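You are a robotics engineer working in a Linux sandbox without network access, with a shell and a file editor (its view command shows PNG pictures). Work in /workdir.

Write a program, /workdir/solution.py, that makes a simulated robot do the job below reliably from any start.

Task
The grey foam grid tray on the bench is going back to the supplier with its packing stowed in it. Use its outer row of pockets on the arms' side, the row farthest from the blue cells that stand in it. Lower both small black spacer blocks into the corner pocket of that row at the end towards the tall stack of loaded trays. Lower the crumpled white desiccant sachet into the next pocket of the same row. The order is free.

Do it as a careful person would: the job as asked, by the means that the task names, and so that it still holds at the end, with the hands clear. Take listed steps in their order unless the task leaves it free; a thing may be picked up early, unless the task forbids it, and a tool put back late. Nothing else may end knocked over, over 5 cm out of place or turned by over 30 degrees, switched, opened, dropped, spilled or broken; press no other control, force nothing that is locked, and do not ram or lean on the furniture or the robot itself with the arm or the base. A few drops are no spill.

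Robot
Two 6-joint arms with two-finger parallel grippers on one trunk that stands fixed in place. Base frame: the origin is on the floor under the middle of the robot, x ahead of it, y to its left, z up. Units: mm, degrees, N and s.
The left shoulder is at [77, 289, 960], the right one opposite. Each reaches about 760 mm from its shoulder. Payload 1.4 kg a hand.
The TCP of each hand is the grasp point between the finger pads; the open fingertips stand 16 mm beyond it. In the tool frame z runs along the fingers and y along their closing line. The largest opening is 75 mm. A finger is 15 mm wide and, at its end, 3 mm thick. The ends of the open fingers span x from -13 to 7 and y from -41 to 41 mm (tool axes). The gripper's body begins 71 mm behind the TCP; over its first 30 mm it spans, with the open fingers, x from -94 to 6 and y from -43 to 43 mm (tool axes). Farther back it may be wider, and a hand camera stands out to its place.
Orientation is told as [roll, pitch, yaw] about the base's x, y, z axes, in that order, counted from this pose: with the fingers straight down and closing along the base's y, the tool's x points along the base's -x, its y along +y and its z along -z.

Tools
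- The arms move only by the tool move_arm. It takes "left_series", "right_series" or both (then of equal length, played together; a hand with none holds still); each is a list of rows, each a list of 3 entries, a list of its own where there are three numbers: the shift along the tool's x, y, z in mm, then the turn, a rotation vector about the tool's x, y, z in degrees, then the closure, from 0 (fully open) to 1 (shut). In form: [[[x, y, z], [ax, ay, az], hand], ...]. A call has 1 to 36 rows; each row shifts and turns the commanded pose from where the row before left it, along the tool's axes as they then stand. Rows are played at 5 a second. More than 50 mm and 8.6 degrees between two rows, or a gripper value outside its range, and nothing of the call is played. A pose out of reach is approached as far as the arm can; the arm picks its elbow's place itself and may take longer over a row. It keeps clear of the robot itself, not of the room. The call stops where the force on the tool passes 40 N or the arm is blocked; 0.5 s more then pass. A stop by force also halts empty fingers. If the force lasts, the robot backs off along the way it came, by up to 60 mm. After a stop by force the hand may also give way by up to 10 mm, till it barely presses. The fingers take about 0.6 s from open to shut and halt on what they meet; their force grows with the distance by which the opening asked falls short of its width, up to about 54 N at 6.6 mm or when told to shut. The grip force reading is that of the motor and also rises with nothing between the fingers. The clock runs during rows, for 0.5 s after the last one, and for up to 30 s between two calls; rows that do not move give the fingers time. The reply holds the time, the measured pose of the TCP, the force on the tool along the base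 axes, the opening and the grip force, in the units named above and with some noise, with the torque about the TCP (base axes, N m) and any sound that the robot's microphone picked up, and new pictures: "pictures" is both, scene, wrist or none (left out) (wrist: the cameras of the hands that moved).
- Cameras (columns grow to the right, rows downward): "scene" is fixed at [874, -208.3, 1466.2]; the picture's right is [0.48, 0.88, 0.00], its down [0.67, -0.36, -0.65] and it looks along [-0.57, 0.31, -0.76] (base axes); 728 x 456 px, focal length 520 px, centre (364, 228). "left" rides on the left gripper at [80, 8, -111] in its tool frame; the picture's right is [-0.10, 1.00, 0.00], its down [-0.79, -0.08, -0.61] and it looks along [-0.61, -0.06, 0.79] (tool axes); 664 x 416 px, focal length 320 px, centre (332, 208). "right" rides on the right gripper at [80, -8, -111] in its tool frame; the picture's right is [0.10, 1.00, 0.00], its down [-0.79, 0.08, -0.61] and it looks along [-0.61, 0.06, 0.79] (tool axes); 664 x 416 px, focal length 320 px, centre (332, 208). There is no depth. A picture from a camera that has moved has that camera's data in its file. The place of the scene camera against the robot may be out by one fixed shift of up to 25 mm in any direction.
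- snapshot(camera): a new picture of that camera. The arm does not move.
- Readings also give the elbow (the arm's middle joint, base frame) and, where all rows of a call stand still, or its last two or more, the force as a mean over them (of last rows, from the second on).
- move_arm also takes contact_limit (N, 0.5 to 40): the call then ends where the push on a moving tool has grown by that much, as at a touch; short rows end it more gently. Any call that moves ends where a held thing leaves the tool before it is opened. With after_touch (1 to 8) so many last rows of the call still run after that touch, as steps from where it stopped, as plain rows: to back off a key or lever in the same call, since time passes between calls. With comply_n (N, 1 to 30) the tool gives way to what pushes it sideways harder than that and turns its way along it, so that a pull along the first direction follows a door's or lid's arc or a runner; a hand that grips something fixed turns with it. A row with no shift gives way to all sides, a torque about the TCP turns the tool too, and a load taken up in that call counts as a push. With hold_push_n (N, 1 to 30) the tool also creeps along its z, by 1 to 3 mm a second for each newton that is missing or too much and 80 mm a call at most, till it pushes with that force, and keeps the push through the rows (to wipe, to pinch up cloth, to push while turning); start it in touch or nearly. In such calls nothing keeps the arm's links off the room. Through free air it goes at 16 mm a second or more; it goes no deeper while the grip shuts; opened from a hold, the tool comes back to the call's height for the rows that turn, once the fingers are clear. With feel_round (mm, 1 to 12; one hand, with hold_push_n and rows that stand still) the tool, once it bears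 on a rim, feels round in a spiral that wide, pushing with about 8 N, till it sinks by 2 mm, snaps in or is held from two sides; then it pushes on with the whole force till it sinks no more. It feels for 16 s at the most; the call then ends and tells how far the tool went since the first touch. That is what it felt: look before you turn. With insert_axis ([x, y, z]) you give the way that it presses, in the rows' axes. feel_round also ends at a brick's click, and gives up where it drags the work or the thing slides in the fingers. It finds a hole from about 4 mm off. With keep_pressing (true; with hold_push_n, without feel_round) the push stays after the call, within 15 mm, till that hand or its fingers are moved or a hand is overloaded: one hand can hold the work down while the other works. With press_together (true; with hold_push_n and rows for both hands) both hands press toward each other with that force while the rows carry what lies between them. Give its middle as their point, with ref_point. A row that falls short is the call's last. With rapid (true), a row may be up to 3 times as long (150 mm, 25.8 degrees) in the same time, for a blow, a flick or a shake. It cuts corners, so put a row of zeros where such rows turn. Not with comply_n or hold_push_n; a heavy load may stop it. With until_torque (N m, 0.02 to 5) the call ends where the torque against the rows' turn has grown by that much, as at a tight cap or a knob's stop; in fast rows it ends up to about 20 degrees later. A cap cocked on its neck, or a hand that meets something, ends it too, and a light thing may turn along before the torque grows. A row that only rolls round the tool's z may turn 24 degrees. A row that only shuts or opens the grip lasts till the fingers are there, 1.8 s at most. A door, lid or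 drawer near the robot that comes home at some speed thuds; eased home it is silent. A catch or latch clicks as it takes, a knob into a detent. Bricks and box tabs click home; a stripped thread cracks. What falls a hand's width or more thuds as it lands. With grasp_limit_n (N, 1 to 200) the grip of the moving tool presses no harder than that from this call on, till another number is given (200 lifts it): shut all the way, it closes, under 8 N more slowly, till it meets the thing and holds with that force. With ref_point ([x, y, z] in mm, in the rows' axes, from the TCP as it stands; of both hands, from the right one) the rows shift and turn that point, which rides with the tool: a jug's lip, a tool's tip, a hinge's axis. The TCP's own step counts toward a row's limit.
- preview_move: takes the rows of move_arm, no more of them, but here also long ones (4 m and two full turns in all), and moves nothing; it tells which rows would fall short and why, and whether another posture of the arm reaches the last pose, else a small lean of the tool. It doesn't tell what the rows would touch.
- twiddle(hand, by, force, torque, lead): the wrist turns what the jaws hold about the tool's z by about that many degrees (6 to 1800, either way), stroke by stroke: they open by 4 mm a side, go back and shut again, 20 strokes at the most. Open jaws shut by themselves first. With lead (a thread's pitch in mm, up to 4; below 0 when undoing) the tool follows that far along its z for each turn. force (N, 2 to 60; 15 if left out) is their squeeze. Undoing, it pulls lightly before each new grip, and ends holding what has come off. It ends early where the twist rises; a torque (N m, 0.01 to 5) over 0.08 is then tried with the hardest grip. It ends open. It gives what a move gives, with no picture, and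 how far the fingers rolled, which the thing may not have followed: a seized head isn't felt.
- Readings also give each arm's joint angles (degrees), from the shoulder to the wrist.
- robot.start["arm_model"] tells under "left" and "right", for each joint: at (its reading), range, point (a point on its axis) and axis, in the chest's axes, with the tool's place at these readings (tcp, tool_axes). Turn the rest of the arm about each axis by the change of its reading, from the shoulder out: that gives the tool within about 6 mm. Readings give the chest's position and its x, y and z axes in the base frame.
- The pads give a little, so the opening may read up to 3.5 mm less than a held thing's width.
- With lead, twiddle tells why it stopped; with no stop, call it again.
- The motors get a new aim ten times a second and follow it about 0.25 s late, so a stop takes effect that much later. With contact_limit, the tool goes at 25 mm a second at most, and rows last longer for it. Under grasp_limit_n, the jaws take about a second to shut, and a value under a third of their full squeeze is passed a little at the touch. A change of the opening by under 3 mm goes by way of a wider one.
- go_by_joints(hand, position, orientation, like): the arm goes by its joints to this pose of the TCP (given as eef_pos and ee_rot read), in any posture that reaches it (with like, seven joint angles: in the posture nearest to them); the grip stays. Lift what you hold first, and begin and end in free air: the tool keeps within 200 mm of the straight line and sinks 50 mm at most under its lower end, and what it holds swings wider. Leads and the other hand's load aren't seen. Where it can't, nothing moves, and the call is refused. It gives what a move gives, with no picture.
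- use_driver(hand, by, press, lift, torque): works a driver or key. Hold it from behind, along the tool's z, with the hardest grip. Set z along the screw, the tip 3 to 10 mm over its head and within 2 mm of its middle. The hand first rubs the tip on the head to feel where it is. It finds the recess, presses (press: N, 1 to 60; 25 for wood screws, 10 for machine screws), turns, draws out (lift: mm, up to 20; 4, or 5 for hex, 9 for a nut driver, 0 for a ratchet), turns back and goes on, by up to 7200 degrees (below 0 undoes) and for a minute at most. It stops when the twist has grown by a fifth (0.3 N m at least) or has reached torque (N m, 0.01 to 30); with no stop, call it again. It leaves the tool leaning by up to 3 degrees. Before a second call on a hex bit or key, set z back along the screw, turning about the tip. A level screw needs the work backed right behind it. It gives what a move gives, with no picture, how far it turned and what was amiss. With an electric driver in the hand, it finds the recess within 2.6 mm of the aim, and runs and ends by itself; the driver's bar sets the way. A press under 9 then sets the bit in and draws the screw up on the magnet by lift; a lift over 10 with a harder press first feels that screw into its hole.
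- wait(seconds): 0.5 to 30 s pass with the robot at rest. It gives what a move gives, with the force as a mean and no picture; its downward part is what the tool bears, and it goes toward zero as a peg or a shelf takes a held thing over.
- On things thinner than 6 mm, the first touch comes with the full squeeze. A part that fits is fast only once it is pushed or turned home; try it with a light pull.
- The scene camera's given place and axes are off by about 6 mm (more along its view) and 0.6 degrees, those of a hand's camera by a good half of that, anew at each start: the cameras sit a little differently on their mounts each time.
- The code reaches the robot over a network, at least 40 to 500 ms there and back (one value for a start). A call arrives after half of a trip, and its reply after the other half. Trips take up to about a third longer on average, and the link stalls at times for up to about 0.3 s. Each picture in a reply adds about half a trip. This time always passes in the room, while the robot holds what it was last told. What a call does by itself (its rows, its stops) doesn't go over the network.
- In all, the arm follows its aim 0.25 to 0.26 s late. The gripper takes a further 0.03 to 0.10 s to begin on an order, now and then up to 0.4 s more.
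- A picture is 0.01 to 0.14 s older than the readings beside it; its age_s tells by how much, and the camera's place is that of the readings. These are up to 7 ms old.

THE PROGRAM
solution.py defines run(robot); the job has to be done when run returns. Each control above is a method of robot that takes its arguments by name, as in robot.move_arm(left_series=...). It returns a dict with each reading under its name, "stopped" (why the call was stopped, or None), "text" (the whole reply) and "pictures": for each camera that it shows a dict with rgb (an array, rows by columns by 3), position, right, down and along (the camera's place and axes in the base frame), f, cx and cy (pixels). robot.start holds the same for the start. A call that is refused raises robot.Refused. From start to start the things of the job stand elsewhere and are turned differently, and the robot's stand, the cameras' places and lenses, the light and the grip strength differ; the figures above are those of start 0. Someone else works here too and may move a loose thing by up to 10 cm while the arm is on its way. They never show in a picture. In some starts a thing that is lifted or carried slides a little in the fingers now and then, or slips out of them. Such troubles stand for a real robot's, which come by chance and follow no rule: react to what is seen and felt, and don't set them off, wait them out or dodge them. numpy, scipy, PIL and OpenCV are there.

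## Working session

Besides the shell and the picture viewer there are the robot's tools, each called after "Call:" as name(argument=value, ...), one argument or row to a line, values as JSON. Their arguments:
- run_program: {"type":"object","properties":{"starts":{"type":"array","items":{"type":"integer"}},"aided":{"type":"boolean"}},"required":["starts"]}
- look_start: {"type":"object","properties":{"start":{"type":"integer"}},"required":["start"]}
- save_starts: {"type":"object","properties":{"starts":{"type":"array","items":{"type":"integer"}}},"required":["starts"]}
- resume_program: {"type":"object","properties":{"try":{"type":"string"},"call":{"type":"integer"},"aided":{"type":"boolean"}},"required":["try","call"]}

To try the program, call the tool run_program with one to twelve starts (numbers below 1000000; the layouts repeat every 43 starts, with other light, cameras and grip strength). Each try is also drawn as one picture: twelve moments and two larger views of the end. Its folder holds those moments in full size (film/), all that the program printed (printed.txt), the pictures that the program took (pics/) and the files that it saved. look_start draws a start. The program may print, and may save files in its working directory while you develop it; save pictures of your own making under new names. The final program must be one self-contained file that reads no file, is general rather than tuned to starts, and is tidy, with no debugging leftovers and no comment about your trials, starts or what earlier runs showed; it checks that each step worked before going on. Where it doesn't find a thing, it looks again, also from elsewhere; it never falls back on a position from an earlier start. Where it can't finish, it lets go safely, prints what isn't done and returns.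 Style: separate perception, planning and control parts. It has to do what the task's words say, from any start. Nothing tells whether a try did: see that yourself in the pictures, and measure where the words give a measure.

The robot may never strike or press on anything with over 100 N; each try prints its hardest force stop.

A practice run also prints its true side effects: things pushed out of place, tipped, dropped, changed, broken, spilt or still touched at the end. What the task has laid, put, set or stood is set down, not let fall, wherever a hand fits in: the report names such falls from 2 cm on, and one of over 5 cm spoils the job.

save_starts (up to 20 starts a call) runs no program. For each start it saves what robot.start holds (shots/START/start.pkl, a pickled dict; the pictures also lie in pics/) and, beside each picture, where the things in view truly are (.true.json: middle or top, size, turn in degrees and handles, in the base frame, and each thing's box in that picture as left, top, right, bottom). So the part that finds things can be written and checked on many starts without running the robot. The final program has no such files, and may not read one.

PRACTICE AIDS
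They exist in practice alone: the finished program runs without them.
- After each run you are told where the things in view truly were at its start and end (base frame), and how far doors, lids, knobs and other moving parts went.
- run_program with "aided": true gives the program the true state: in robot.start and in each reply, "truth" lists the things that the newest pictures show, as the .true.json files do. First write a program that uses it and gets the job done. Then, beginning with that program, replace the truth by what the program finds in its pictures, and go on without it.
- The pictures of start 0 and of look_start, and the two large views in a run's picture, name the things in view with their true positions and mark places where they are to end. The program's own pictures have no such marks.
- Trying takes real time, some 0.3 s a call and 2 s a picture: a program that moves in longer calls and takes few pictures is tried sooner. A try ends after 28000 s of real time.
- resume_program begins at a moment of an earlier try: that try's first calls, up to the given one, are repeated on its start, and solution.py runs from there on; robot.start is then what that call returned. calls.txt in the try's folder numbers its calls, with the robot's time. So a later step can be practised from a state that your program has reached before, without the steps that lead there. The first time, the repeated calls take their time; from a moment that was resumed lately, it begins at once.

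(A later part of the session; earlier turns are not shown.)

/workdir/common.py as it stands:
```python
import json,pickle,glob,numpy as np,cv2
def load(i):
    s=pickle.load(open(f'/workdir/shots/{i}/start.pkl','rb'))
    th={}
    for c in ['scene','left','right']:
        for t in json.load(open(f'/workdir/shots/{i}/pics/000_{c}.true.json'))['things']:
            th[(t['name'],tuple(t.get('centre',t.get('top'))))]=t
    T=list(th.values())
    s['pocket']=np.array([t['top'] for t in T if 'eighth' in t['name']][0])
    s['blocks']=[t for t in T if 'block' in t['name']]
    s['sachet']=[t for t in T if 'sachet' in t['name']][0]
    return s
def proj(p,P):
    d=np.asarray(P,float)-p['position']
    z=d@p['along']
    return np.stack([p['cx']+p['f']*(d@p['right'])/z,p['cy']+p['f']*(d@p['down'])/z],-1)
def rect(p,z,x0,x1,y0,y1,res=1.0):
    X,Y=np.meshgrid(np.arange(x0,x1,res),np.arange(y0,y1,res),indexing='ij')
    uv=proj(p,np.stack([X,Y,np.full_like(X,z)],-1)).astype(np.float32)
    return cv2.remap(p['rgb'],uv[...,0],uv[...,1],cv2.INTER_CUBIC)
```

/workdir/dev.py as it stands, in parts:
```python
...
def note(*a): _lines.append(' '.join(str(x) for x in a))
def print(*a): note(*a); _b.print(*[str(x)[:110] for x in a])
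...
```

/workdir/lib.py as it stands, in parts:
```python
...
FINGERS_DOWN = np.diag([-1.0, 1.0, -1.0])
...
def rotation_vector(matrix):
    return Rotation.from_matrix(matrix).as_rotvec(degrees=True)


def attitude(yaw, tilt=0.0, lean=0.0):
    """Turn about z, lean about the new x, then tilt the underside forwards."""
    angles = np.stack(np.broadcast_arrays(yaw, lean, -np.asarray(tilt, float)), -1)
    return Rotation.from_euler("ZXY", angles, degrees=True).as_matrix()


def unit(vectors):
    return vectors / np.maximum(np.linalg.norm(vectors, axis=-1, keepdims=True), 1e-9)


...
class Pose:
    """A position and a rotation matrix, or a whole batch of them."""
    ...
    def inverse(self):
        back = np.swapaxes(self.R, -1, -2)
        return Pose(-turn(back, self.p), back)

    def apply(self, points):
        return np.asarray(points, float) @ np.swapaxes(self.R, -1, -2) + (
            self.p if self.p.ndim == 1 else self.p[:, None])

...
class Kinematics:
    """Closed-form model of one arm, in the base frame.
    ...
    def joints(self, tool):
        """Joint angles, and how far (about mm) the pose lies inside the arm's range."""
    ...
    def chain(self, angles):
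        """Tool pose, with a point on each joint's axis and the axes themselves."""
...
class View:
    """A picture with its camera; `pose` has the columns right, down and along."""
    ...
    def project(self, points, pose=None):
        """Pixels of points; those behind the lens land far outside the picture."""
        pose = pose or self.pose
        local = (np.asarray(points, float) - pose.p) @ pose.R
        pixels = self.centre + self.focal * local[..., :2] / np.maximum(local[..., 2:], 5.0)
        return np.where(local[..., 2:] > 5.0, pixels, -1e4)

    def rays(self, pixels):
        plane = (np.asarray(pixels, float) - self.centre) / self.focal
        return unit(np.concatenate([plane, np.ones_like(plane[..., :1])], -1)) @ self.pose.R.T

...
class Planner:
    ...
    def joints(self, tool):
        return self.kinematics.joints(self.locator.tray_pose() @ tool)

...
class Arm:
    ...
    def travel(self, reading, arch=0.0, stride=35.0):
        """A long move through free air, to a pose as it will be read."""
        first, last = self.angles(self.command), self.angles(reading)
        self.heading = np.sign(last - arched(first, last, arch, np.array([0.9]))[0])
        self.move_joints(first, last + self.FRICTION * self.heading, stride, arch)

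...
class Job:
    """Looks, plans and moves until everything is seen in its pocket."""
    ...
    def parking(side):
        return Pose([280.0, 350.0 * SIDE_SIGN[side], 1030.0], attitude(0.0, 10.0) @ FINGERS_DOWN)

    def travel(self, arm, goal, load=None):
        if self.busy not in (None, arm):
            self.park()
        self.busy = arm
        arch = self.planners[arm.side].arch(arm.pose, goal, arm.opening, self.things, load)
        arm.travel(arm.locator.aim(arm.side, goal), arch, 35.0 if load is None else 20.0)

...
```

```bash
cd /workdir && export OMP_NUM_THREADS=1 && grep "^down\|^fwd\|cam axes\|failed\|skip\|stop" runs/012_start0/log.txt | cut -c1-150; cat > t_hand.py <<'E'
from lib import *
import pickle
S=pickle.load(open('runs/012_start0/shots.pkl','rb')); ims=[]
for pic,p,R in S:
    v=View(pic); T=Pose(p,R); c=v.project(T.apply([10,0,-70])); 
    M=np.array([[2.6,0,300-2.6*c[0]],[0,2.6,250-2.6*c[1]]])
    im=cv2.warpAffine(np.clip(255*(v.rgb[...,::-1]/255)**0.55,0,255).astype(np.uint8),M,(600,500),flags=cv2.INTER_CUBIC)
    ims.append(im)
while len(ims)%4: ims.append(ims[0]*0)
cv2.imwrite('v/a.png',np.vstack([np.hstack(ims[i:i+4]) for i in range(0,len(ims),4)]))
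E
python t_hand.py
```

```text
skip (520, -120, 1230) 100
skip (520, -330, 1230) -100
down 1 tcp [21.4  0.   8.6] cam [-113.3   -9.9   23.6] lag [-0.8  0.3  8. ] F [-2.7, -4.1, 2.1]
down 2 tcp [21.2 -1.5  4.5] cam [-113.5  -11.1   20.1] lag [-0.9 -1.1  6.9] F [0.4, 1.5, 0.2]
down 3 tcp [20.8 -1.4  1.6] cam [-113.9  -11.1   17.5] lag [-1.3 -1.1  6.9] F [-3.1, -3.2, 1.0]
down 4 tcp [22.  -0.4 -0.9] cam [-112.8  -10.1   14.4] lag [-0.1  0.   7.6] F [-2.8, -0.8, 0.6]
down 5 tcp [22.3 -0.1 -3.4] cam [-112.4   -9.8   11.9] lag [0.3 0.3 8.1] F [-3.0, -1.5, 2.4]
down 6 tcp [21.8  0.8 -6.5] cam [-113.    -8.9    8.8] lag [-0.2  1.3  7.9] F [-1.2, -1.4, 3.5]
down 7 tcp [21.7  0.8 -8.8] cam [-113.1   -9.2    6.5] lag [-0.4  1.3  8.7] F [-2.4, -3.1, 2.8]
down 8 tcp [22.   0.8 -9.2] cam [-112.8   -9.2    6.1] lag [-0.1  1.3 11.2] F [-2.9, -1.8, 3.8]
down 9 tcp [22.3  1.2 -9.4] cam [-112.4   -9.2    6. ] lag [ 0.2  1.7 14.1] F [-2.6, -1.8, 4.1]
down 10 tcp [22.1  1.6 -9.9] cam [-112.6   -9.3    5.7] lag [-0.   2.  16.5] F [-4.3, -3.9, 6.0]
down 11 tcp [ 21.9   2.4 -10.3] cam [-112.7   -9.     5.3] lag [-0.2  2.8 19. ] F [-6.2, -6.6, 7.0]
cam axes [[-0.08, 0.08, 0.99], [0.99, 0.08, 0.07], [-0.08, 0.99, -0.09]]
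fwd 1 tcp [-31.7  -1.2 -24.5] cam [-166.7  -10.5  -11.5] lag [ 1.9  2.8 17. ] F [-3.9, -5.3, 5.5]
fwd 2 tcp [-28.3  -2.3 -25.3] cam [-163.3  -11.4  -12.4] lag [ 2.3  1.6 16.2] F [-5.1, -5.1, 5.3]
fwd 3 tcp [-26.6  -2.5 -25.7] cam [-161.6  -11.8  -12.7] lag [ 1.   1.4 15.8] F [-8.8, -6.8, 7.7]
fwd 4 tcp [-24.9  -2.8 -25.4] cam [-159.8  -12.5  -11.6] lag [-0.3  1.2 16.2] F [-7.2, -7.2, 6.9]
fwd 5 tcp [-23.   -3.1 -25.5] cam [-157.8  -12.9  -11. ] lag [-1.4  0.8 16. ] F [-6.1, -5.5, 6.5]
fwd 6 tcp [-20.9  -3.2 -25.7] cam [-155.6  -13.5  -11.1] lag [-2.3  0.7 15.8] F [-7.3, -5.9, 6.5]
fwd 7 tcp [-18.2  -3.4 -25.9] cam [-152.9  -13.7  -10.9] lag [-2.6  0.6 15.7] F [-7.7, -6.4, 7.3]
fwd 8 tcp [-17.   -3.9 -26.1] cam [-151.6  -14.5  -10.5] lag [-4.4  0.1 15.5] F [-8.1, -6.0, 7.5]
fwd 9 tcp [-13.4  -4.  -26.2] cam [-148.   -14.5  -10.2] lag [-3.8 -0.1 15.4] F [-8.7, -5.6, 6.4]
fwd 10 tcp [-11.1  -4.  -26.3] cam [-145.7  -14.8  -10.6] lag [-4.5 -0.1 15.4] F [-7.5, -6.3, 7.4]
fwd 11 tcp [ -7.2  -4.2 -26.6] cam [-141.7  -14.9  -10.5] lag [-3.5 -0.2 15.2] F [-8.5, -6.9, 7.7]
fwd 12 tcp [ -4.5  -4.2 -26.3] cam [-139.1  -15.2  -10.2] lag [-3.9 -0.4 15.5] F [-8.3, -6.0, 7.4]
fwd 13 tcp [ -0.6  -4.2 -26.5] cam [-135.1  -15.1  -10.1] lag [-2.9 -0.3 15.5] F [-7.2, -5.9, 6.9]
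fwd 14 tcp [  1.6  -4.5 -26.6] cam [-132.9  -15.3  -10.4] lag [-3.7 -0.6 15.4] F [-8.6, -6.1, 6.3]
fwd 15 tcp [  2.7  -4.8 -26.7] cam [-131.8  -15.5  -10. ] lag [-5.6 -0.9 15.3] F [-7.9, -5.0, 8.9]
fwd 16 tcp [  2.8  -5.1 -27. ] cam [-131.7  -15.8  -10. ] lag [-8.6 -1.3 15. ] F [-13.3, -8.5, 9.5]
fwd 17 tcp [  2.8  -5.6 -27.3] cam [-131.5  -16.    -8.9] lag [-11.6  -1.7  14.6] F [-12.0, -7.5, 8.7]
cam axes [[-0.08, 0.1, 0.99], [0.99, 0.13, 0.07], [-0.12, 0.99, -0.11]]
```

View /workdir/v/a.png

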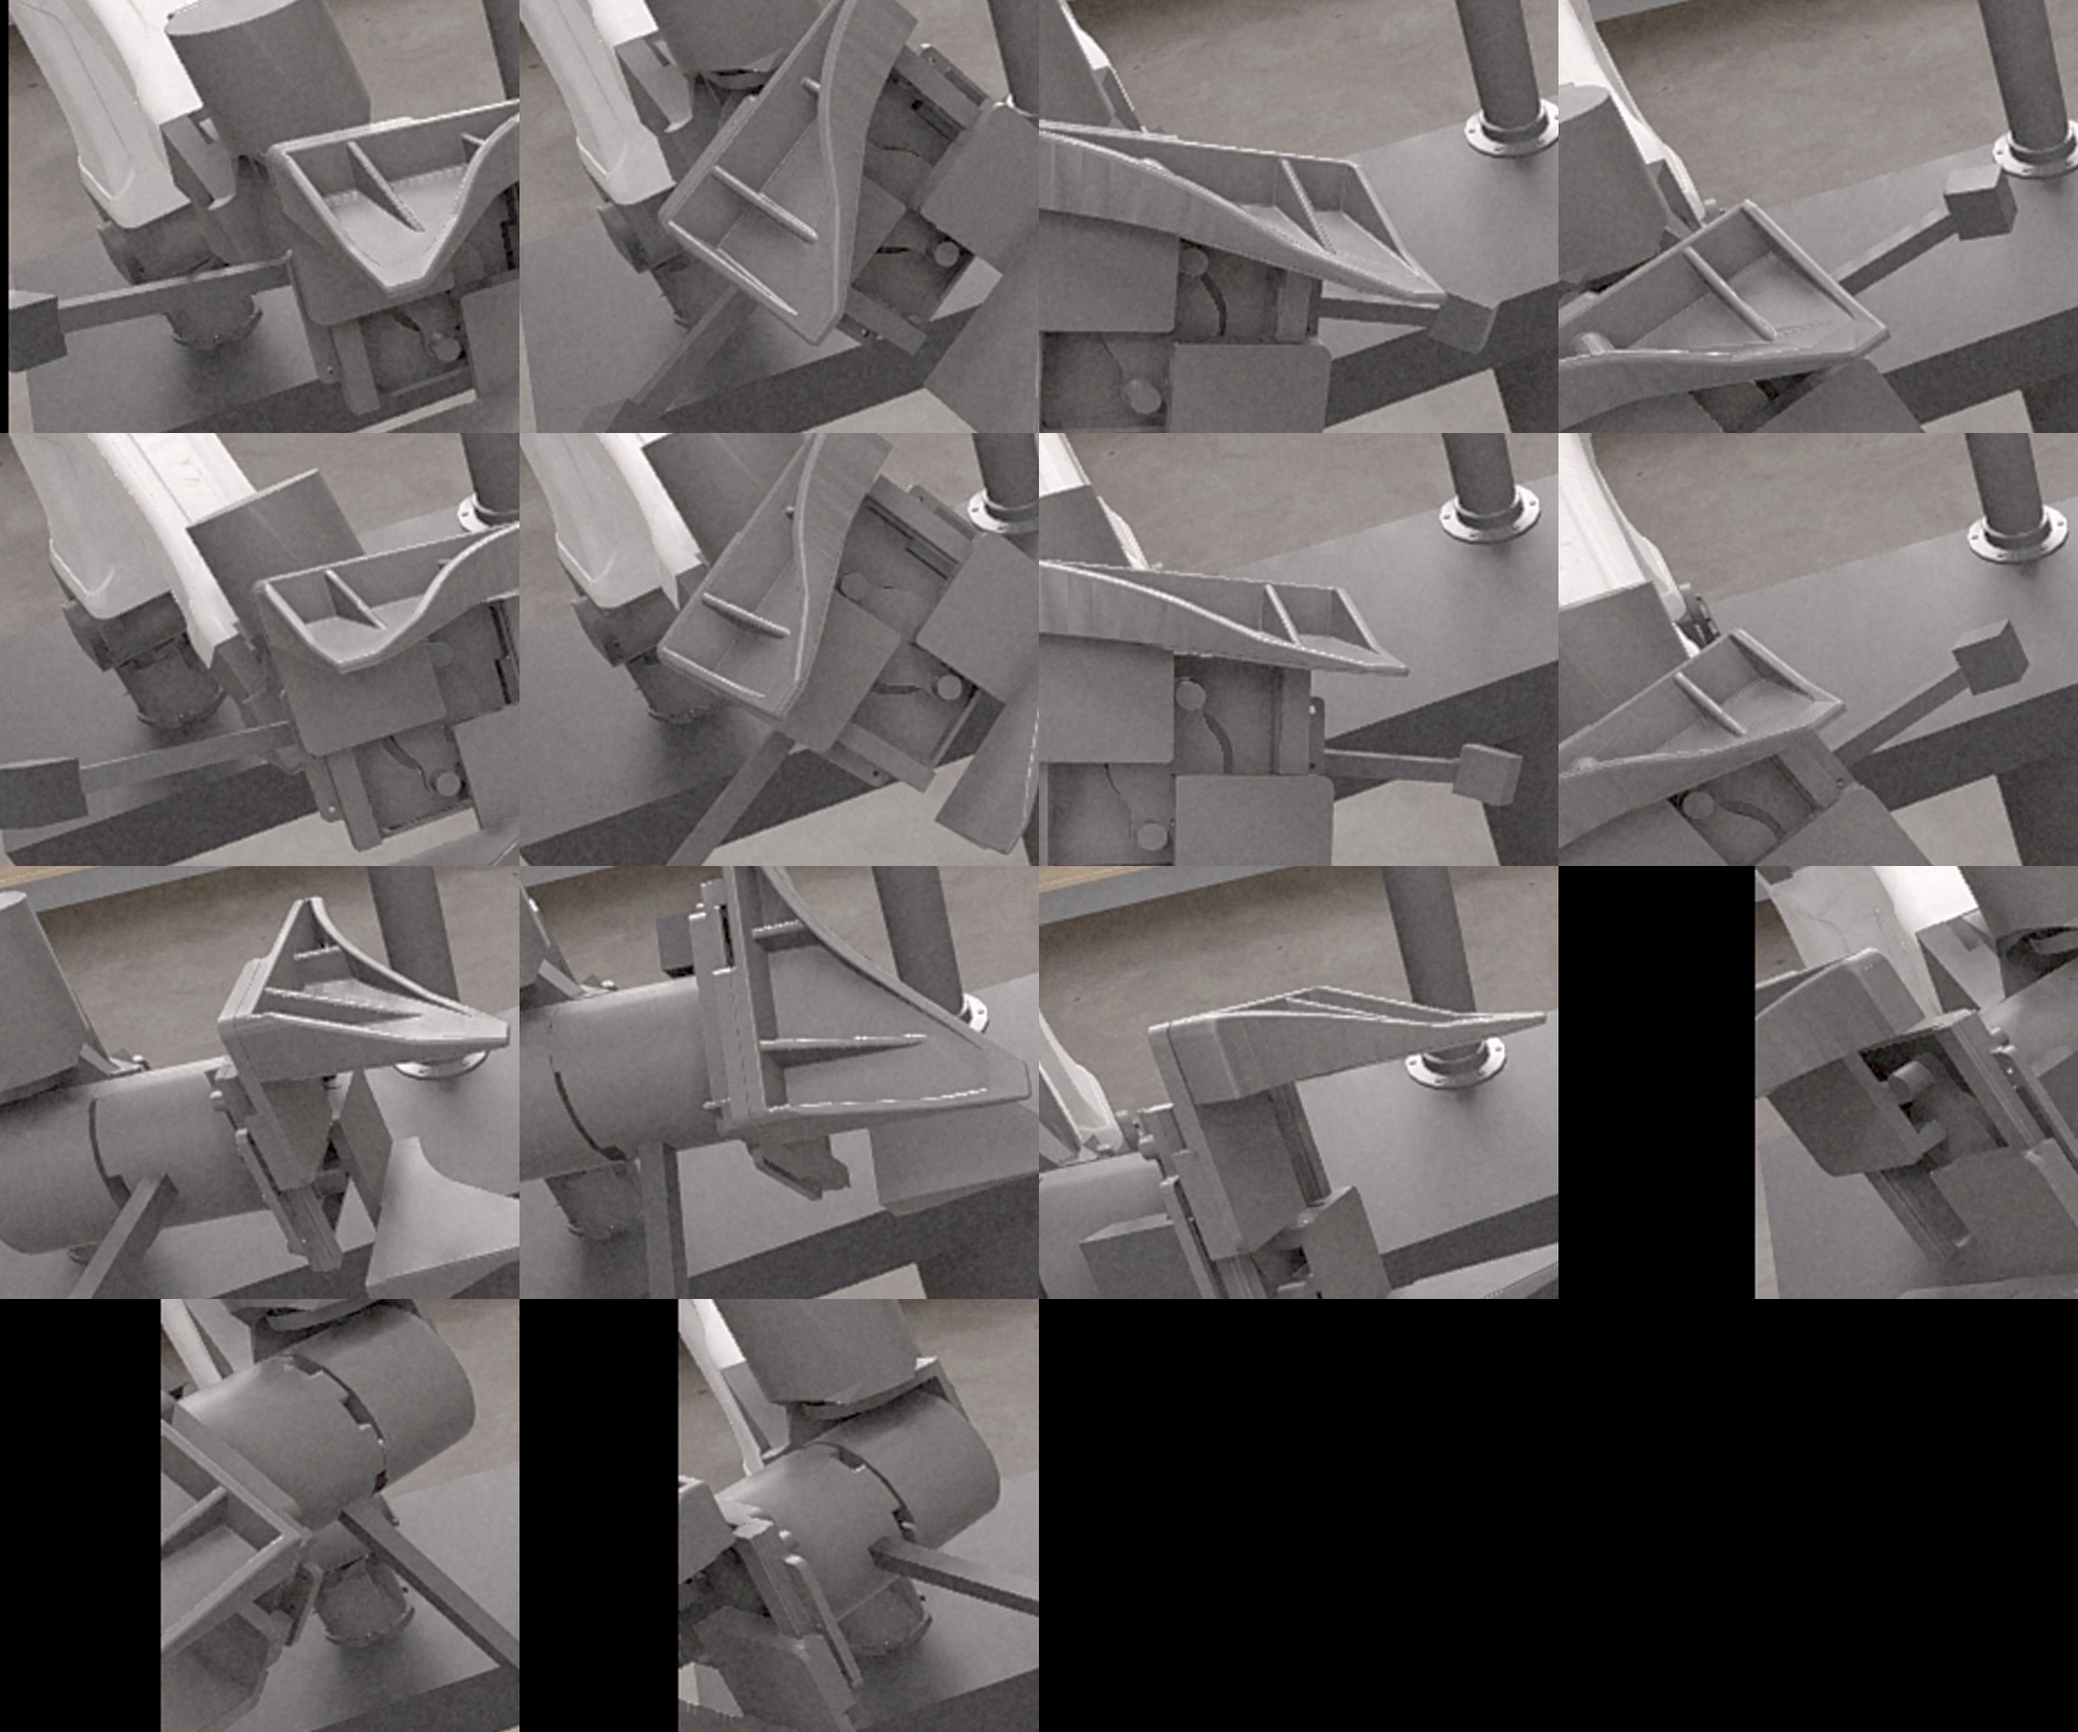

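```bash
cd /workdir && cat > x3.py <<'E'

def run(robot):
    job = Job(robot)
    for side, arm in job.arms.items(): arm.travel(job.parking(side))
    def preview(arm, poses):
        rows, last = [], arm.command
        for pose in poses:
            step, last = last.inverse() @ pose, pose
            rows.append([step.p.tolist(), rotation_vector(step.R).tolist(), 0.0])
        return robot.preview_move(**{arm.side + '_series': rows})
    for side, y, z, yaw, tilt in (('left', -155, 822, 8, 32), ('left', -155, 722, 8, 32), ('left', -155, 860, 8, 32), ('left', -155, 822, 8, 0), ('right', -155, 822, 8, 32), ('right', -155, 780, 8, 32), ('right', -155, 722, 8, 45), ('right', 0, 722, 8, 45), ('right', 0, 900, 8, 20), ('left', 0, 950, 0, 0)):
        arm = job.arms[side]
        poses = [Pose([x, y, z], attitude(yaw, tilt) @ FINGERS_DOWN) for x in np.arange(400, 99, -10.)]
        r = preview(arm, [Pose([400, y, 1000], poses[0].R)] + poses)
        note(side, y, z, yaw, tilt, 'own limit at x', next((p.p[0] for p in poses if arm.kinematics.joints(p)[1] < 0), None), r['text'][:420].replace('\n', ' '))
    open('log.txt', 'w').write('\n'.join(_lines) + '\n')
E
cat lib.py dev.py x3.py > solution.py; python - <<'E'
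from lib import *
from common import load
for i,px in ((0,[(2,153),(16,243),(475,86),(420,38),(35,268),(472,112)]),):
    v=View(load(i)['pictures']['scene']); r=v.rays(np.array(px,float))
    for z in (893,840): print(z,np.round(v.pose.p+r*((z-v.pose.p[2])/r[:,2:])).tolist())
E
```

```text
893 [[14.0, -422.0, 893.0], [233.0, -420.0, 893.0], [233.0, 379.0, 893.0], [36.0, 381.0, 893.0], [293.0, -402.0, 893.0], [295.0, 326.0, 893.0]]
840 [[-65.0, -442.0, 840.0], [173.0, -440.0, 840.0], [174.0, 433.0, 840.0], [-41.0, 436.0, 840.0], [239.0, -420.0, 840.0], [242.0, 376.0, 840.0]]
```

Call:
run_program(
  starts=[7],
  aided=true,
)

```text
start 7: the program ran to its end; ended at 6 s after 12 calls; force stops 0; side effects: none; picture: runs/013_start7/film.png
truly, at the start (base frame, mm): spacer block middle [354.0, -141.0, 713.0], turned 99.0 degrees; front row eighth pocket top [508.0, 13.0, 744.0], turned -90.0 degrees; spacer block middle [572.0, -132.0, 713.0], turned 111.0 degrees; desiccant sachet middle [667.0, -53.0, 827.0], turned -90.0 degrees; front row seventh pocket top [508.0, 138.0, 744.0], turned -90.0 degrees
truly, at the end (base frame, mm): spacer block middle [354.0, -141.0, 713.0], turned 99.0 degrees; front row eighth pocket top [508.0, 13.0, 744.0], turned -90.0 degrees; spacer block middle [572.0, -132.0, 713.0], turned 111.0 degrees; desiccant sachet middle [667.0, -53.0, 827.0], turned -90.0 degrees; front row seventh pocket top [508.0, 138.0, 744.0], turned -90.0 degrees
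```

```bash
cd /workdir && grep -v travel runs/013_start7/log.txt | cut -c1-460
```

```text
left -155 822 8 32 own limit at x 400.0 left hand would fall short: row 1, 2, 23, 24, 25, 26, 27, 28, 29, 30, 31, 32 (row 1: joint 4 at its end (1 is at the shoulder); short by 84.0 mm and 3.0 degrees; no clear posture reaches the last pose from here)
left -155 722 8 32 own limit at x None left hand would fall short: row 1, 2, 12, 13, 14, 15, 16, 17, 18, 19, 20, 21, 22, 23, 24, 25, 26, 27, 28, 29, 30, 31, 32 (row 1: joint 4 at its end (1 is at the shoulder); short by 84.0 mm and 3.0 degrees; no clear posture reaches the last pose from here)
left -155 860 8 32 own limit at x 400.0 left hand would fall short: row 1, 2, 3, 25, 26, 27, 28, 29, 30, 31, 32 (row 1: joint 4 at its end (1 is at the shoulder); short by 84.0 mm and 3.0 degrees; no clear posture reaches the last pose from here)
left -155 822 8 0 own limit at x 400.0 left hand would fall short: row 1, 2, 3, 4, 5, 6, 7, 8, 9, 10, 11, 12, 25, 26, 27, 28, 29, 30, 31, 32 (row 1: joint 4 at its end (1 is at the shoulder); short by 214.0 mm and 6.0 degrees; no clear posture reaches the last pose from here)
right -155 822 8 32 own limit at x None right hand would fall short: row 20, 21, 22, 23, 24, 25, 26, 27, 28, 29, 30, 31, 32 (row 20: the arm would meet the robot's body; short by 5.0 mm and 0.0 degrees; no clear posture reaches the last pose from here)
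right -155 780 8 32 own limit at x None right hand would fall short: row 11, 12, 13, 14, 15, 16, 17, 18, 19, 20, 21, 22, 23, 24, 25, 26, 27, 28, 29, 30, 31, 32 (row 11: the arm would meet the robot's body; short by 4.0 mm and 0.0 degrees; no clear posture reaches the last pose from here)
right -155 722 8 45 own limit at x 250.0 right hand would fall short: row 15, 16, 17, 18, 19, 20, 21, 22, 23, 24, 25, 26, 27, 28, 29, 30, 31, 32 (row 15: the arm would meet the robot's body; short by 6.0 mm and 0.0 degrees; no clear posture reaches the last pose from here)
right 0 722 8 45 own limit at x None right hand would fall short: row 15, 16, 17, 18, 19, 20, 21, 22, 23, 24, 25, 26, 27, 28, 29, 30, 31, 32 (row 15: the arm would meet the robot's body; short by 6.0 mm and 0.0 degrees; no clear posture reaches the last pose from here)
right 0 900 8 20 own limit at x None right hand would fall short: row 31, 32 (row 31: the arm would meet the robot's body; short by 4.0 mm and 0.0 degrees; no clear posture reaches the last pose from here; it does with the tool turned by [-2.0, 15.0, 0.0] degrees about the base axes)
left 0 950 0 0 own limit at x 400.0 left hand would fall short: row 1, 2, 3, 4 (row 1: joint 4 at its end (1 is at the shoulder); short by 95.0 mm and 3.0 degrees; another posture of the arm reaches the last pose)
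```

```bash
cd /workdir && export OMP_NUM_THREADS=1 && cat > t_lag2.py <<'E'
from lib import *
import pickle,glob,sys
np.set_printoptions(suppress=True,precision=1,linewidth=200)
rows=[]
for f in sorted(sum((glob.glob(f'runs/{p}*/log.pkl') for p in sys.argv[1:]),[])):
    M=pickle.load(open(f,'rb'))['moves']; prev=None
    for m in M:
        if 'goal' not in m: prev=None if len(m['path'])>6 else prev; continue
        K=Kinematics(m['side']); lag=K.chain(m['read'])[0].p-K.chain(m['path'][-1])[0].p
        if prev is not None and m['goal'][2]<=prev['goal'][2]+.01 and m['goal'][2]<60:
            d=m['goal']-prev['goal']
            if np.linalg.norm(d)>3: dirn=unit(d)
            else: dirn=prev.get('dir')
            m['dir']=dirn
            if dirn is not None and dirn[2]<0:
                miss=m['miss'][:3]; rows.append((f[5:-8],m['t'],-lag@dirn,np.linalg.norm(lag),-miss@dirn,np.linalg.norm(miss-(miss@dirn)*dirn),m['goal'][2],np.linalg.norm(d),m['op']))
        prev=m
a=np.array([r[2:] for r in rows]); print(len(a)); print(np.percentile(a[:,:4],[50,75,90,95,97,99],axis=0))
for r in rows:
    if r[3]>13.5 or r[4]>6 or r[5]>4.5: print(r[0],np.array(r[1:]))
E
python t_lag2.py 010 011
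```

```text
506
[[ 4.1  5.2  0.2  1.3]
 [ 5.2  6.8  1.1  2.3]
 [ 7.2  9.   3.4  3.3]
 [10.7 13.5  5.5  4.9]
 [14.5 18.6  7.3  5.7]
 [18.4 26.9  9.5  8.1]]
010_start0 [116.9   6.4   6.8   7.3   2.6  42.1  20.   34.6]
010_start0 [219.5   8.6   9.1  10.9   2.2  22.8  22.8  48.6]
010_start0 [223.    4.7   5.6   0.8   5.6 -12.5  18.6  48.6]
010_start0 [224.8   0.2   0.4  -6.5   6.8 -30.1  18.6  48.6]
010_start0 [258.5  10.1  10.9   6.4   1.1 -28.5  16.   34.4]
010_start0 [259.9  15.   15.6   5.    0.7 -28.5   0.   34.4]
010_start6 [ 88.9   5.1   5.1  -1.6   5.1 -60.5  15.2  53. ]
010_start6 [135.4   4.6   5.    7.4   2.8  28.2  17.6  58.8]
010_start6 [143.7  15.8  16.1   9.4   2.6 -46.6  15.9  58.8]
010_start6 [145.1  27.9  29.9   8.7   5.  -46.6   0.   58.8]
010_start6 [146.7   2.7   8.1  -5.2  17.2 -50.1   6.5  58.8]
011_start13 [67.8 12.6 13.6  3.   2.5 10.9  0.  18.9]
011_start13 [114.3  18.3  23.2  10.9   5.6 -79.3  15.   50.9]
011_start13 [116.2  26.7  32.1   9.1   4.9 -79.3   0.   50.6]
011_start13 [117.9  34.8  43.8   7.9   4.6 -79.3   0.   50.6]
011_start13 [134.3  -1.2   5.8   1.6   5.1  42.3  37.5  53.1]
011_start13 [158.2  16.4  18.8  11.4   2.3 -78.4  15.1  52.8]
011_start13 [198.3  12.8  15.    8.7   2.7 -78.2  15.2  57.9]
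011_start13 [200.   19.7  21.9   7.4   3.7 -78.2   0.   57.9]
011_start13 [201.7  15.1  27.4  -4.5  13.7 -78.2   0.   57.6]
011_start2 [194.6   5.4   5.4   6.4   1.4  34.   26.2  36.8]
011_start3 [102.1  12.   16.4   2.6   5.3 -77.7   0.   50. ]
011_start3 [103.3  13.4  25.7   2.1   5.7 -77.7   0.   49.8]
011_start3 [140.   10.6  12.5   6.3   3.1 -76.9  15.   50. ]
011_start3 [141.4  14.3  19.2   3.5   8.2 -76.9   0.   50. ]
011_start3 [142.9  16.8  26.3   2.4   7.5 -76.9   0.   49.8]
011_start3 [180.6  13.9  16.9   3.1   5.8 -76.3   0.   48. ]
011_start3 [182.   16.6  27.    2.4   6.6 -76.3   0.   48. ]
011_start3 [216.1  14.4  17.7   3.8   5.  -76.3   0.   49. ]
011_start3 [217.5  17.8  23.5   3.4   5.  -76.3   0.   49. ]
011_start3 [234.2   5.1   5.4   0.6   7.7  36.4  15.2  49. ]
011_start3 [251.9  11.1  13.4   6.3   3.1 -76.5  14.8  49. ]
011_start3 [253.3  15.5  18.8   4.    5.1 -76.5   0.   49. ]
011_start3 [254.7  18.4  24.7   2.9   5.8 -76.5   0.   48.8]
011_start3 [287.4  12.   14.7   3.    3.7 -76.2   0.   50. ]
011_start3 [288.6  14.5  22.7   2.6   4.  -76.2   0.   50. ]
011_start3 [334.5   6.8   8.1  12.9  10.6  29.4  16.3  53.2]
011_start3 [364.6  -5.7   6.    9.4   2.2  42.8  19.8  36. ]
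011_start5 [29.4  2.1  4.3 -2.7  7.5 33.1 16.7 52.9]
011_start5 [ 73.2  10.7  11.4  10.2   8.2 -16.1  16.   34.2]
011_start5 [ 74.9  22.6  28.2   8.5   8.4 -16.1   0.   34.2]
011_start7 [85.8  6.8  7.3  5.4  5.1 24.8 23.  57. ]
011_start7 [150.2   3.1  14.6  -1.    4.1  45.    3.8  58. ]
011_start7 [151.4   1.1  16.1   0.5   2.3  45.    0.   58. ]
011_start7 [178.4   1.2   2.1   9.5   5.7  26.8  21.3  57. ]
011_start7 [207.    2.3   2.4   6.8   4.9  27.6  20.1  55. ]
011_start7 [222.1   1.7   2.1   7.7   5.8  23.4  23.7  61. ]
```

```bash
cd /workdir; ls; cat build.sh; wc -l parts/*; cat parts/a_geometry.py
```

```text
build.sh
common.py
dev.py
err.pkl
feas.py
feas.txt
fit0.pkl
fit0.py
fit1.pkl
fit1.py
fit2.pkl
fit2.py
kin0.py
lib.py
lv.py
ov.py
ov2.py
parts
pics
runs
sh2.py
sheet.py
shots
solution.py
start0
t_ba.py
t_blk.py
t_blk2.py
t_dbg.py
t_err.py
t_err2.py
t_fing.py
t_hand.py
t_lag.py
t_lag2.py
t_ov.py
t_plan.py
t_plan2.py
t_reg.py
t_sa.py
t_sep.py
t_shrink.py
t_stack.py
tab.py
v
views.pkl
x1.py
x2.py
x3.py
xarm.py
xbase.py
#!/bin/sh
cd /workdir; cat parts/[a-z]_*.py > lib.py
if [ "$1" = dev ]; then cat lib.py dev.py > solution.py; fi
if [ "$1" = final ]; then cp lib.py solution.py; fi
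  230 parts/a_geometry.py
  333 parts/b_vision.py
   84 parts/c_locator.py
  244 parts/d_things.py
  294 parts/f_planning.py
  139 parts/g_control.py
  290 parts/h_job.py
 1614 total
"""Stow two spacer blocks and a desiccant sachet in the front row of a foam tray.

The tray is the measuring reference: every picture is registered against its
pocket grid, which gives the true place of the camera and so of the hand.  All
things and all plans are kept in the tray frame, whose origin is the middle of
the corner pocket at rim height, with x along the pockets (away from the arms),
y along the row (away from the stack) and z up.  Units: mm, degrees, N.

Parts: geometry, perception, planning, control, and the job itself.
"""
from dataclasses import dataclass

import cv2
import numpy as np
from scipy.spatial.transform import Rotation

# ======================================================================
# Geometry: dimensions of the parts, poses, arm kinematics
# ======================================================================

PITCH = np.array([209.3, 124.6])            # pocket spacing along x and y
GRID = (4, 8)                               # rows that matter, pockets a row
POCKET_HALF = np.array([89.0, 38.0])
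POCKET_DEPTH = 54.0
MOUTH_HALF = np.array([92.7, 41.4])         # upper edge of the bevel round a pocket
TRAY_CORNER = np.array([-133.7, -88.2])
TRAY_SIZE = np.array([1300.0, 1046.6])
TRAY_HEIGHT = 98.0
RIM_ABOVE_FLOOR = 798.0
SLOT_CENTRE = np.array([159.0, -66.5])      # hand slot in the tray's side rim
SLOT_HALF = np.array([55.0, 12.5])
SLOT_DEPTH = 19.0
BLOCK_HALF = np.array([35.0, 17.5, 13.5])
SACHET_HALF = np.array([57.0, 25.0, 47.5])

FULL_OPENING = 75.0
FINGER_FRONT = 6.0                          # tool x of the fingers' flat side
FINGER_PROFILE = np.array([                 # tool z, thickness, tool x of the back
    (15, 2.2, -4), (10, 3.7, -11), (0, 5.0, -17), (-12, 7.7, -27), (-25, 12.7, -33),
    (-36, 17.7, -44), (-46, 21.6, -75), (-56, 25.3, -88), (-70, 26.0, -88)])
FINGERS_DOWN = np.diag([-1.0, 1.0, -1.0])
UP = np.array([0.0, 0.0, 1.0])
SIDE_SIGN = {"right": -1.0, "left": 1.0}


def rotation(vector):
    """Matrix of a rotation vector in degrees."""
    return Rotation.from_rotvec(np.array(vector, float), degrees=True).as_matrix()


def rotation_vector(matrix):
    return Rotation.from_matrix(matrix).as_rotvec(degrees=True)


def attitude(yaw, tilt=0.0, lean=0.0):
    """Turn about z, lean about the new x, then tilt the underside forwards."""
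    angles = np.stack(np.broadcast_arrays(yaw, lean, -np.asarray(tilt, float)), -1)
    return Rotation.from_euler("ZXY", angles, degrees=True).as_matrix()


def unit(vectors):
    return vectors / np.maximum(np.linalg.norm(vectors, axis=-1, keepdims=True), 1e-9)


def turn(matrices, vectors):
    return np.einsum("...ij,...j->...i", matrices, vectors)


class Pose:
    """A position and a rotation matrix, or a whole batch of them."""

    def __init__(self, p=(0.0, 0.0, 0.0), R=None):
        self.p = np.array(p, float)
        self.R = np.eye(3) if R is None else np.array(R, float)

    def __matmul__(self, other):
        return Pose(self.p + turn(self.R, other.p), self.R @ other.R)

    def __getitem__(self, index):
        return Pose(self.p[index], self.R[index])

    def inverse(self):
        back = np.swapaxes(self.R, -1, -2)
        return Pose(-turn(back, self.p), back)

    def apply(self, points):
        return np.asarray(points, float) @ np.swapaxes(self.R, -1, -2) + (
            self.p if self.p.ndim == 1 else self.p[:, None])

    def shifted(self, offset):
        return Pose(self.p + offset, self.R)

    def nudged(self, change):
        """Shift by change[:3] and turn in place by the rotation vector change[3:]."""
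        return Pose(self.p + change[..., :3], rotation(change[..., 3:]) @ self.R)

    def change_to(self, other):
        """The nudge that leads from this pose to the other."""
        spin = rotation_vector(other.R @ np.swapaxes(self.R, -1, -2))
        return np.concatenate([other.p - self.p, spin], -1)


def stack_poses(poses):
    return Pose([pose.p for pose in poses], [pose.R for pose in poses])


def tool_reading(reply, side):
    """The tool's pose in the base frame as the motors tell it."""
    angles = Rotation.from_euler("xyz", reply[side + "_ee_rot"], degrees=True)
    return Pose(reply[side + "_eef_pos"], angles.as_matrix() @ FINGERS_DOWN)


def box_corners(half):
    return np.array([(x, y, z) for x in (-1, 1) for y in (-1, 1) for z in (-1, 1)]) * half


@dataclass(eq=False)
class Kind:
    """One kind of thing to stow, and how it is held."""

    name: str
    count: int
    pocket: np.ndarray          # middle of the pocket that it belongs in
    taper: np.ndarray           # its corners, as parts of those of its box
    force: float
    widths: tuple               # openings of a sound grip, as parts of its width
    grip_low: tuple             # bounds of a grip: along it, over its middle, tilt
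    grip_high: tuple
    play: float                 # room wanted round it where it is set down


BLOCK = Kind("spacer block", 2, np.zeros(2), np.ones(3), 32.0, (0.84, 1.12), (-34, -2, -20), (25, 20, 65), 6.0)
SACHET = Kind("desiccant sachet", 1, PITCH * (0, 1), np.array([0.92, 0.3, 1.0]), 18.0, (0.3, 1.1),
              (-40, 0, 0), (25, 28, 88), 12.0)
KINDS = (SACHET, BLOCK)


@dataclass(eq=False)
class Thing:
    """A box-like thing; its x is the axis that will lie along a pocket, its z is up."""

    kind: Kind
    pose: Pose
    half: np.ndarray
    quality: float = 0.0        # how well a picture bore it out

    def at(self, pose, quality=0.0):
        return Thing(self.kind, pose, self.half, quality)

    def corners(self):
        return self.pose.apply(box_corners(self.half))

    def near(self, other, distance):
        """Whether the two lie within about this distance of each other all over."""
        return np.linalg.norm(self.corners() - other.corners(), axis=1).max() < distance

    def stowed(self):
        return bool((np.abs(self.pose.p[:2] - self.kind.pocket) < POCKET_HALF).all() and self.pose.p[2] < 10)


def pocket_offset(points):
    """The middle of the pocket nearest to each point, and the point's offset from it."""
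    middle = np.maximum(np.round(points[..., :2] / PITCH), 0) * PITCH
    return middle, points[..., :2] - middle


def over_tray(points):
    return (points[..., :2] > TRAY_CORNER).all(-1)


class Kinematics:
    """Closed-form model of one arm, in the base frame.

    Joints: waist, shoulder, elbow, wrist pitch, wrist swing, roll (degrees, with
    the elbow at zero when straight).
    """

    UPPER, FORE, WRIST = 264.0, 252.2, 74.0
    SHOULDER_OFFSET = 20.0
    WRIST_CENTRE = np.array([-43.4, 0.0, -166.5])       # in the tool frame
    LOW = np.array([-100.0, -80.0, 0.0, -70.0, -84.0, -114.0])
    HIGH = np.array([100.0, 114.0, 155.0, 97.5, 84.0, 114.0])

    def __init__(self, side):
        self.base = np.array([60.0, 300.0 * SIDE_SIGN[side], 960.0])

    def joints(self, tool):
        """Joint angles, and how far (about mm) the pose lies inside the arm's range."""
        centre = tool.p + turn(tool.R, self.WRIST_CENTRE) - self.base
        waist = np.arctan2(centre[..., 1], centre[..., 0])
        outward = np.stack([np.cos(waist), np.sin(waist), 0 * waist], -1)
        normal = np.cross(UP, outward)
        along, across = tool.R[..., 2], tool.R[..., 0]
        swing = np.clip((along * normal).sum(-1), -1, 1)
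        link = unit(along - swing[..., None] * normal)
        wrist = centre - self.WRIST * link
        radius, height = (wrist * outward).sum(-1) - self.SHOULDER_OFFSET, wrist[..., 2]
        span = np.hypot(radius, height)
        cosine = (span ** 2 - self.UPPER ** 2 - self.FORE ** 2) / (2 * self.UPPER * self.FORE)
        elbow = np.arccos(np.clip(cosine, -1, 1))
        shoulder = np.arctan2(radius, height) - np.arctan2(
            self.FORE * np.sin(elbow), self.UPPER + self.FORE * cosine.clip(-1, 1))
        pitch = np.arctan2((link * outward).sum(-1), link[..., 2]) % (2 * np.pi) - shoulder - elbow
        under = np.cross(normal, link)
        roll = np.arctan2((np.cross(under, across) * along).sum(-1), (under * across).sum(-1))
        angles = np.degrees(np.stack([waist, shoulder, elbow, pitch, np.arcsin(swing), roll], -1))
        slack = np.minimum(self.HIGH - angles, angles - self.LOW + [0, 0, 90, 0, 0, 0]).min(-1)
        return angles, np.minimum(self.UPPER + self.FORE - 3.0 - span, 2.0 * slack)

    def chain(self, angles):
        """Tool pose, with a point on each joint's axis and the axes themselves."""
        waist, shoulder, elbow, pitch, swing, roll = np.moveaxis(np.radians(angles), -1, 0)[..., None]
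        outward = np.concatenate([np.cos(waist), np.sin(waist), 0 * waist], -1)
        normal = np.cross(UP, outward)

        def direction(angle):
            return outward * np.sin(angle) + UP * np.cos(angle)

        at_shoulder = self.base + self.SHOULDER_OFFSET * outward
        at_elbow = at_shoulder + self.UPPER * direction(shoulder)
        at_wrist = at_elbow + self.FORE * direction(shoulder + elbow)
        link = direction(shoulder + elbow + pitch)
        centre = at_wrist + self.WRIST * link
        along = link * np.cos(swing) + normal * np.sin(swing)
        under = np.cross(normal, link)
        across = under * np.cos(roll) + np.cross(along, under) * np.sin(roll)
        axes = np.stack([across, np.cross(along, across), along], -1)
        points = np.stack([self.base + 0 * centre, at_shoulder, at_elbow, at_wrist, centre, centre], -2)
        pivots = np.stack([UP + 0 * centre, normal, normal, normal, -under, along], -2)
        return Pose(centre - turn(axes, self.WRIST_CENTRE), axes), points, pivots
```

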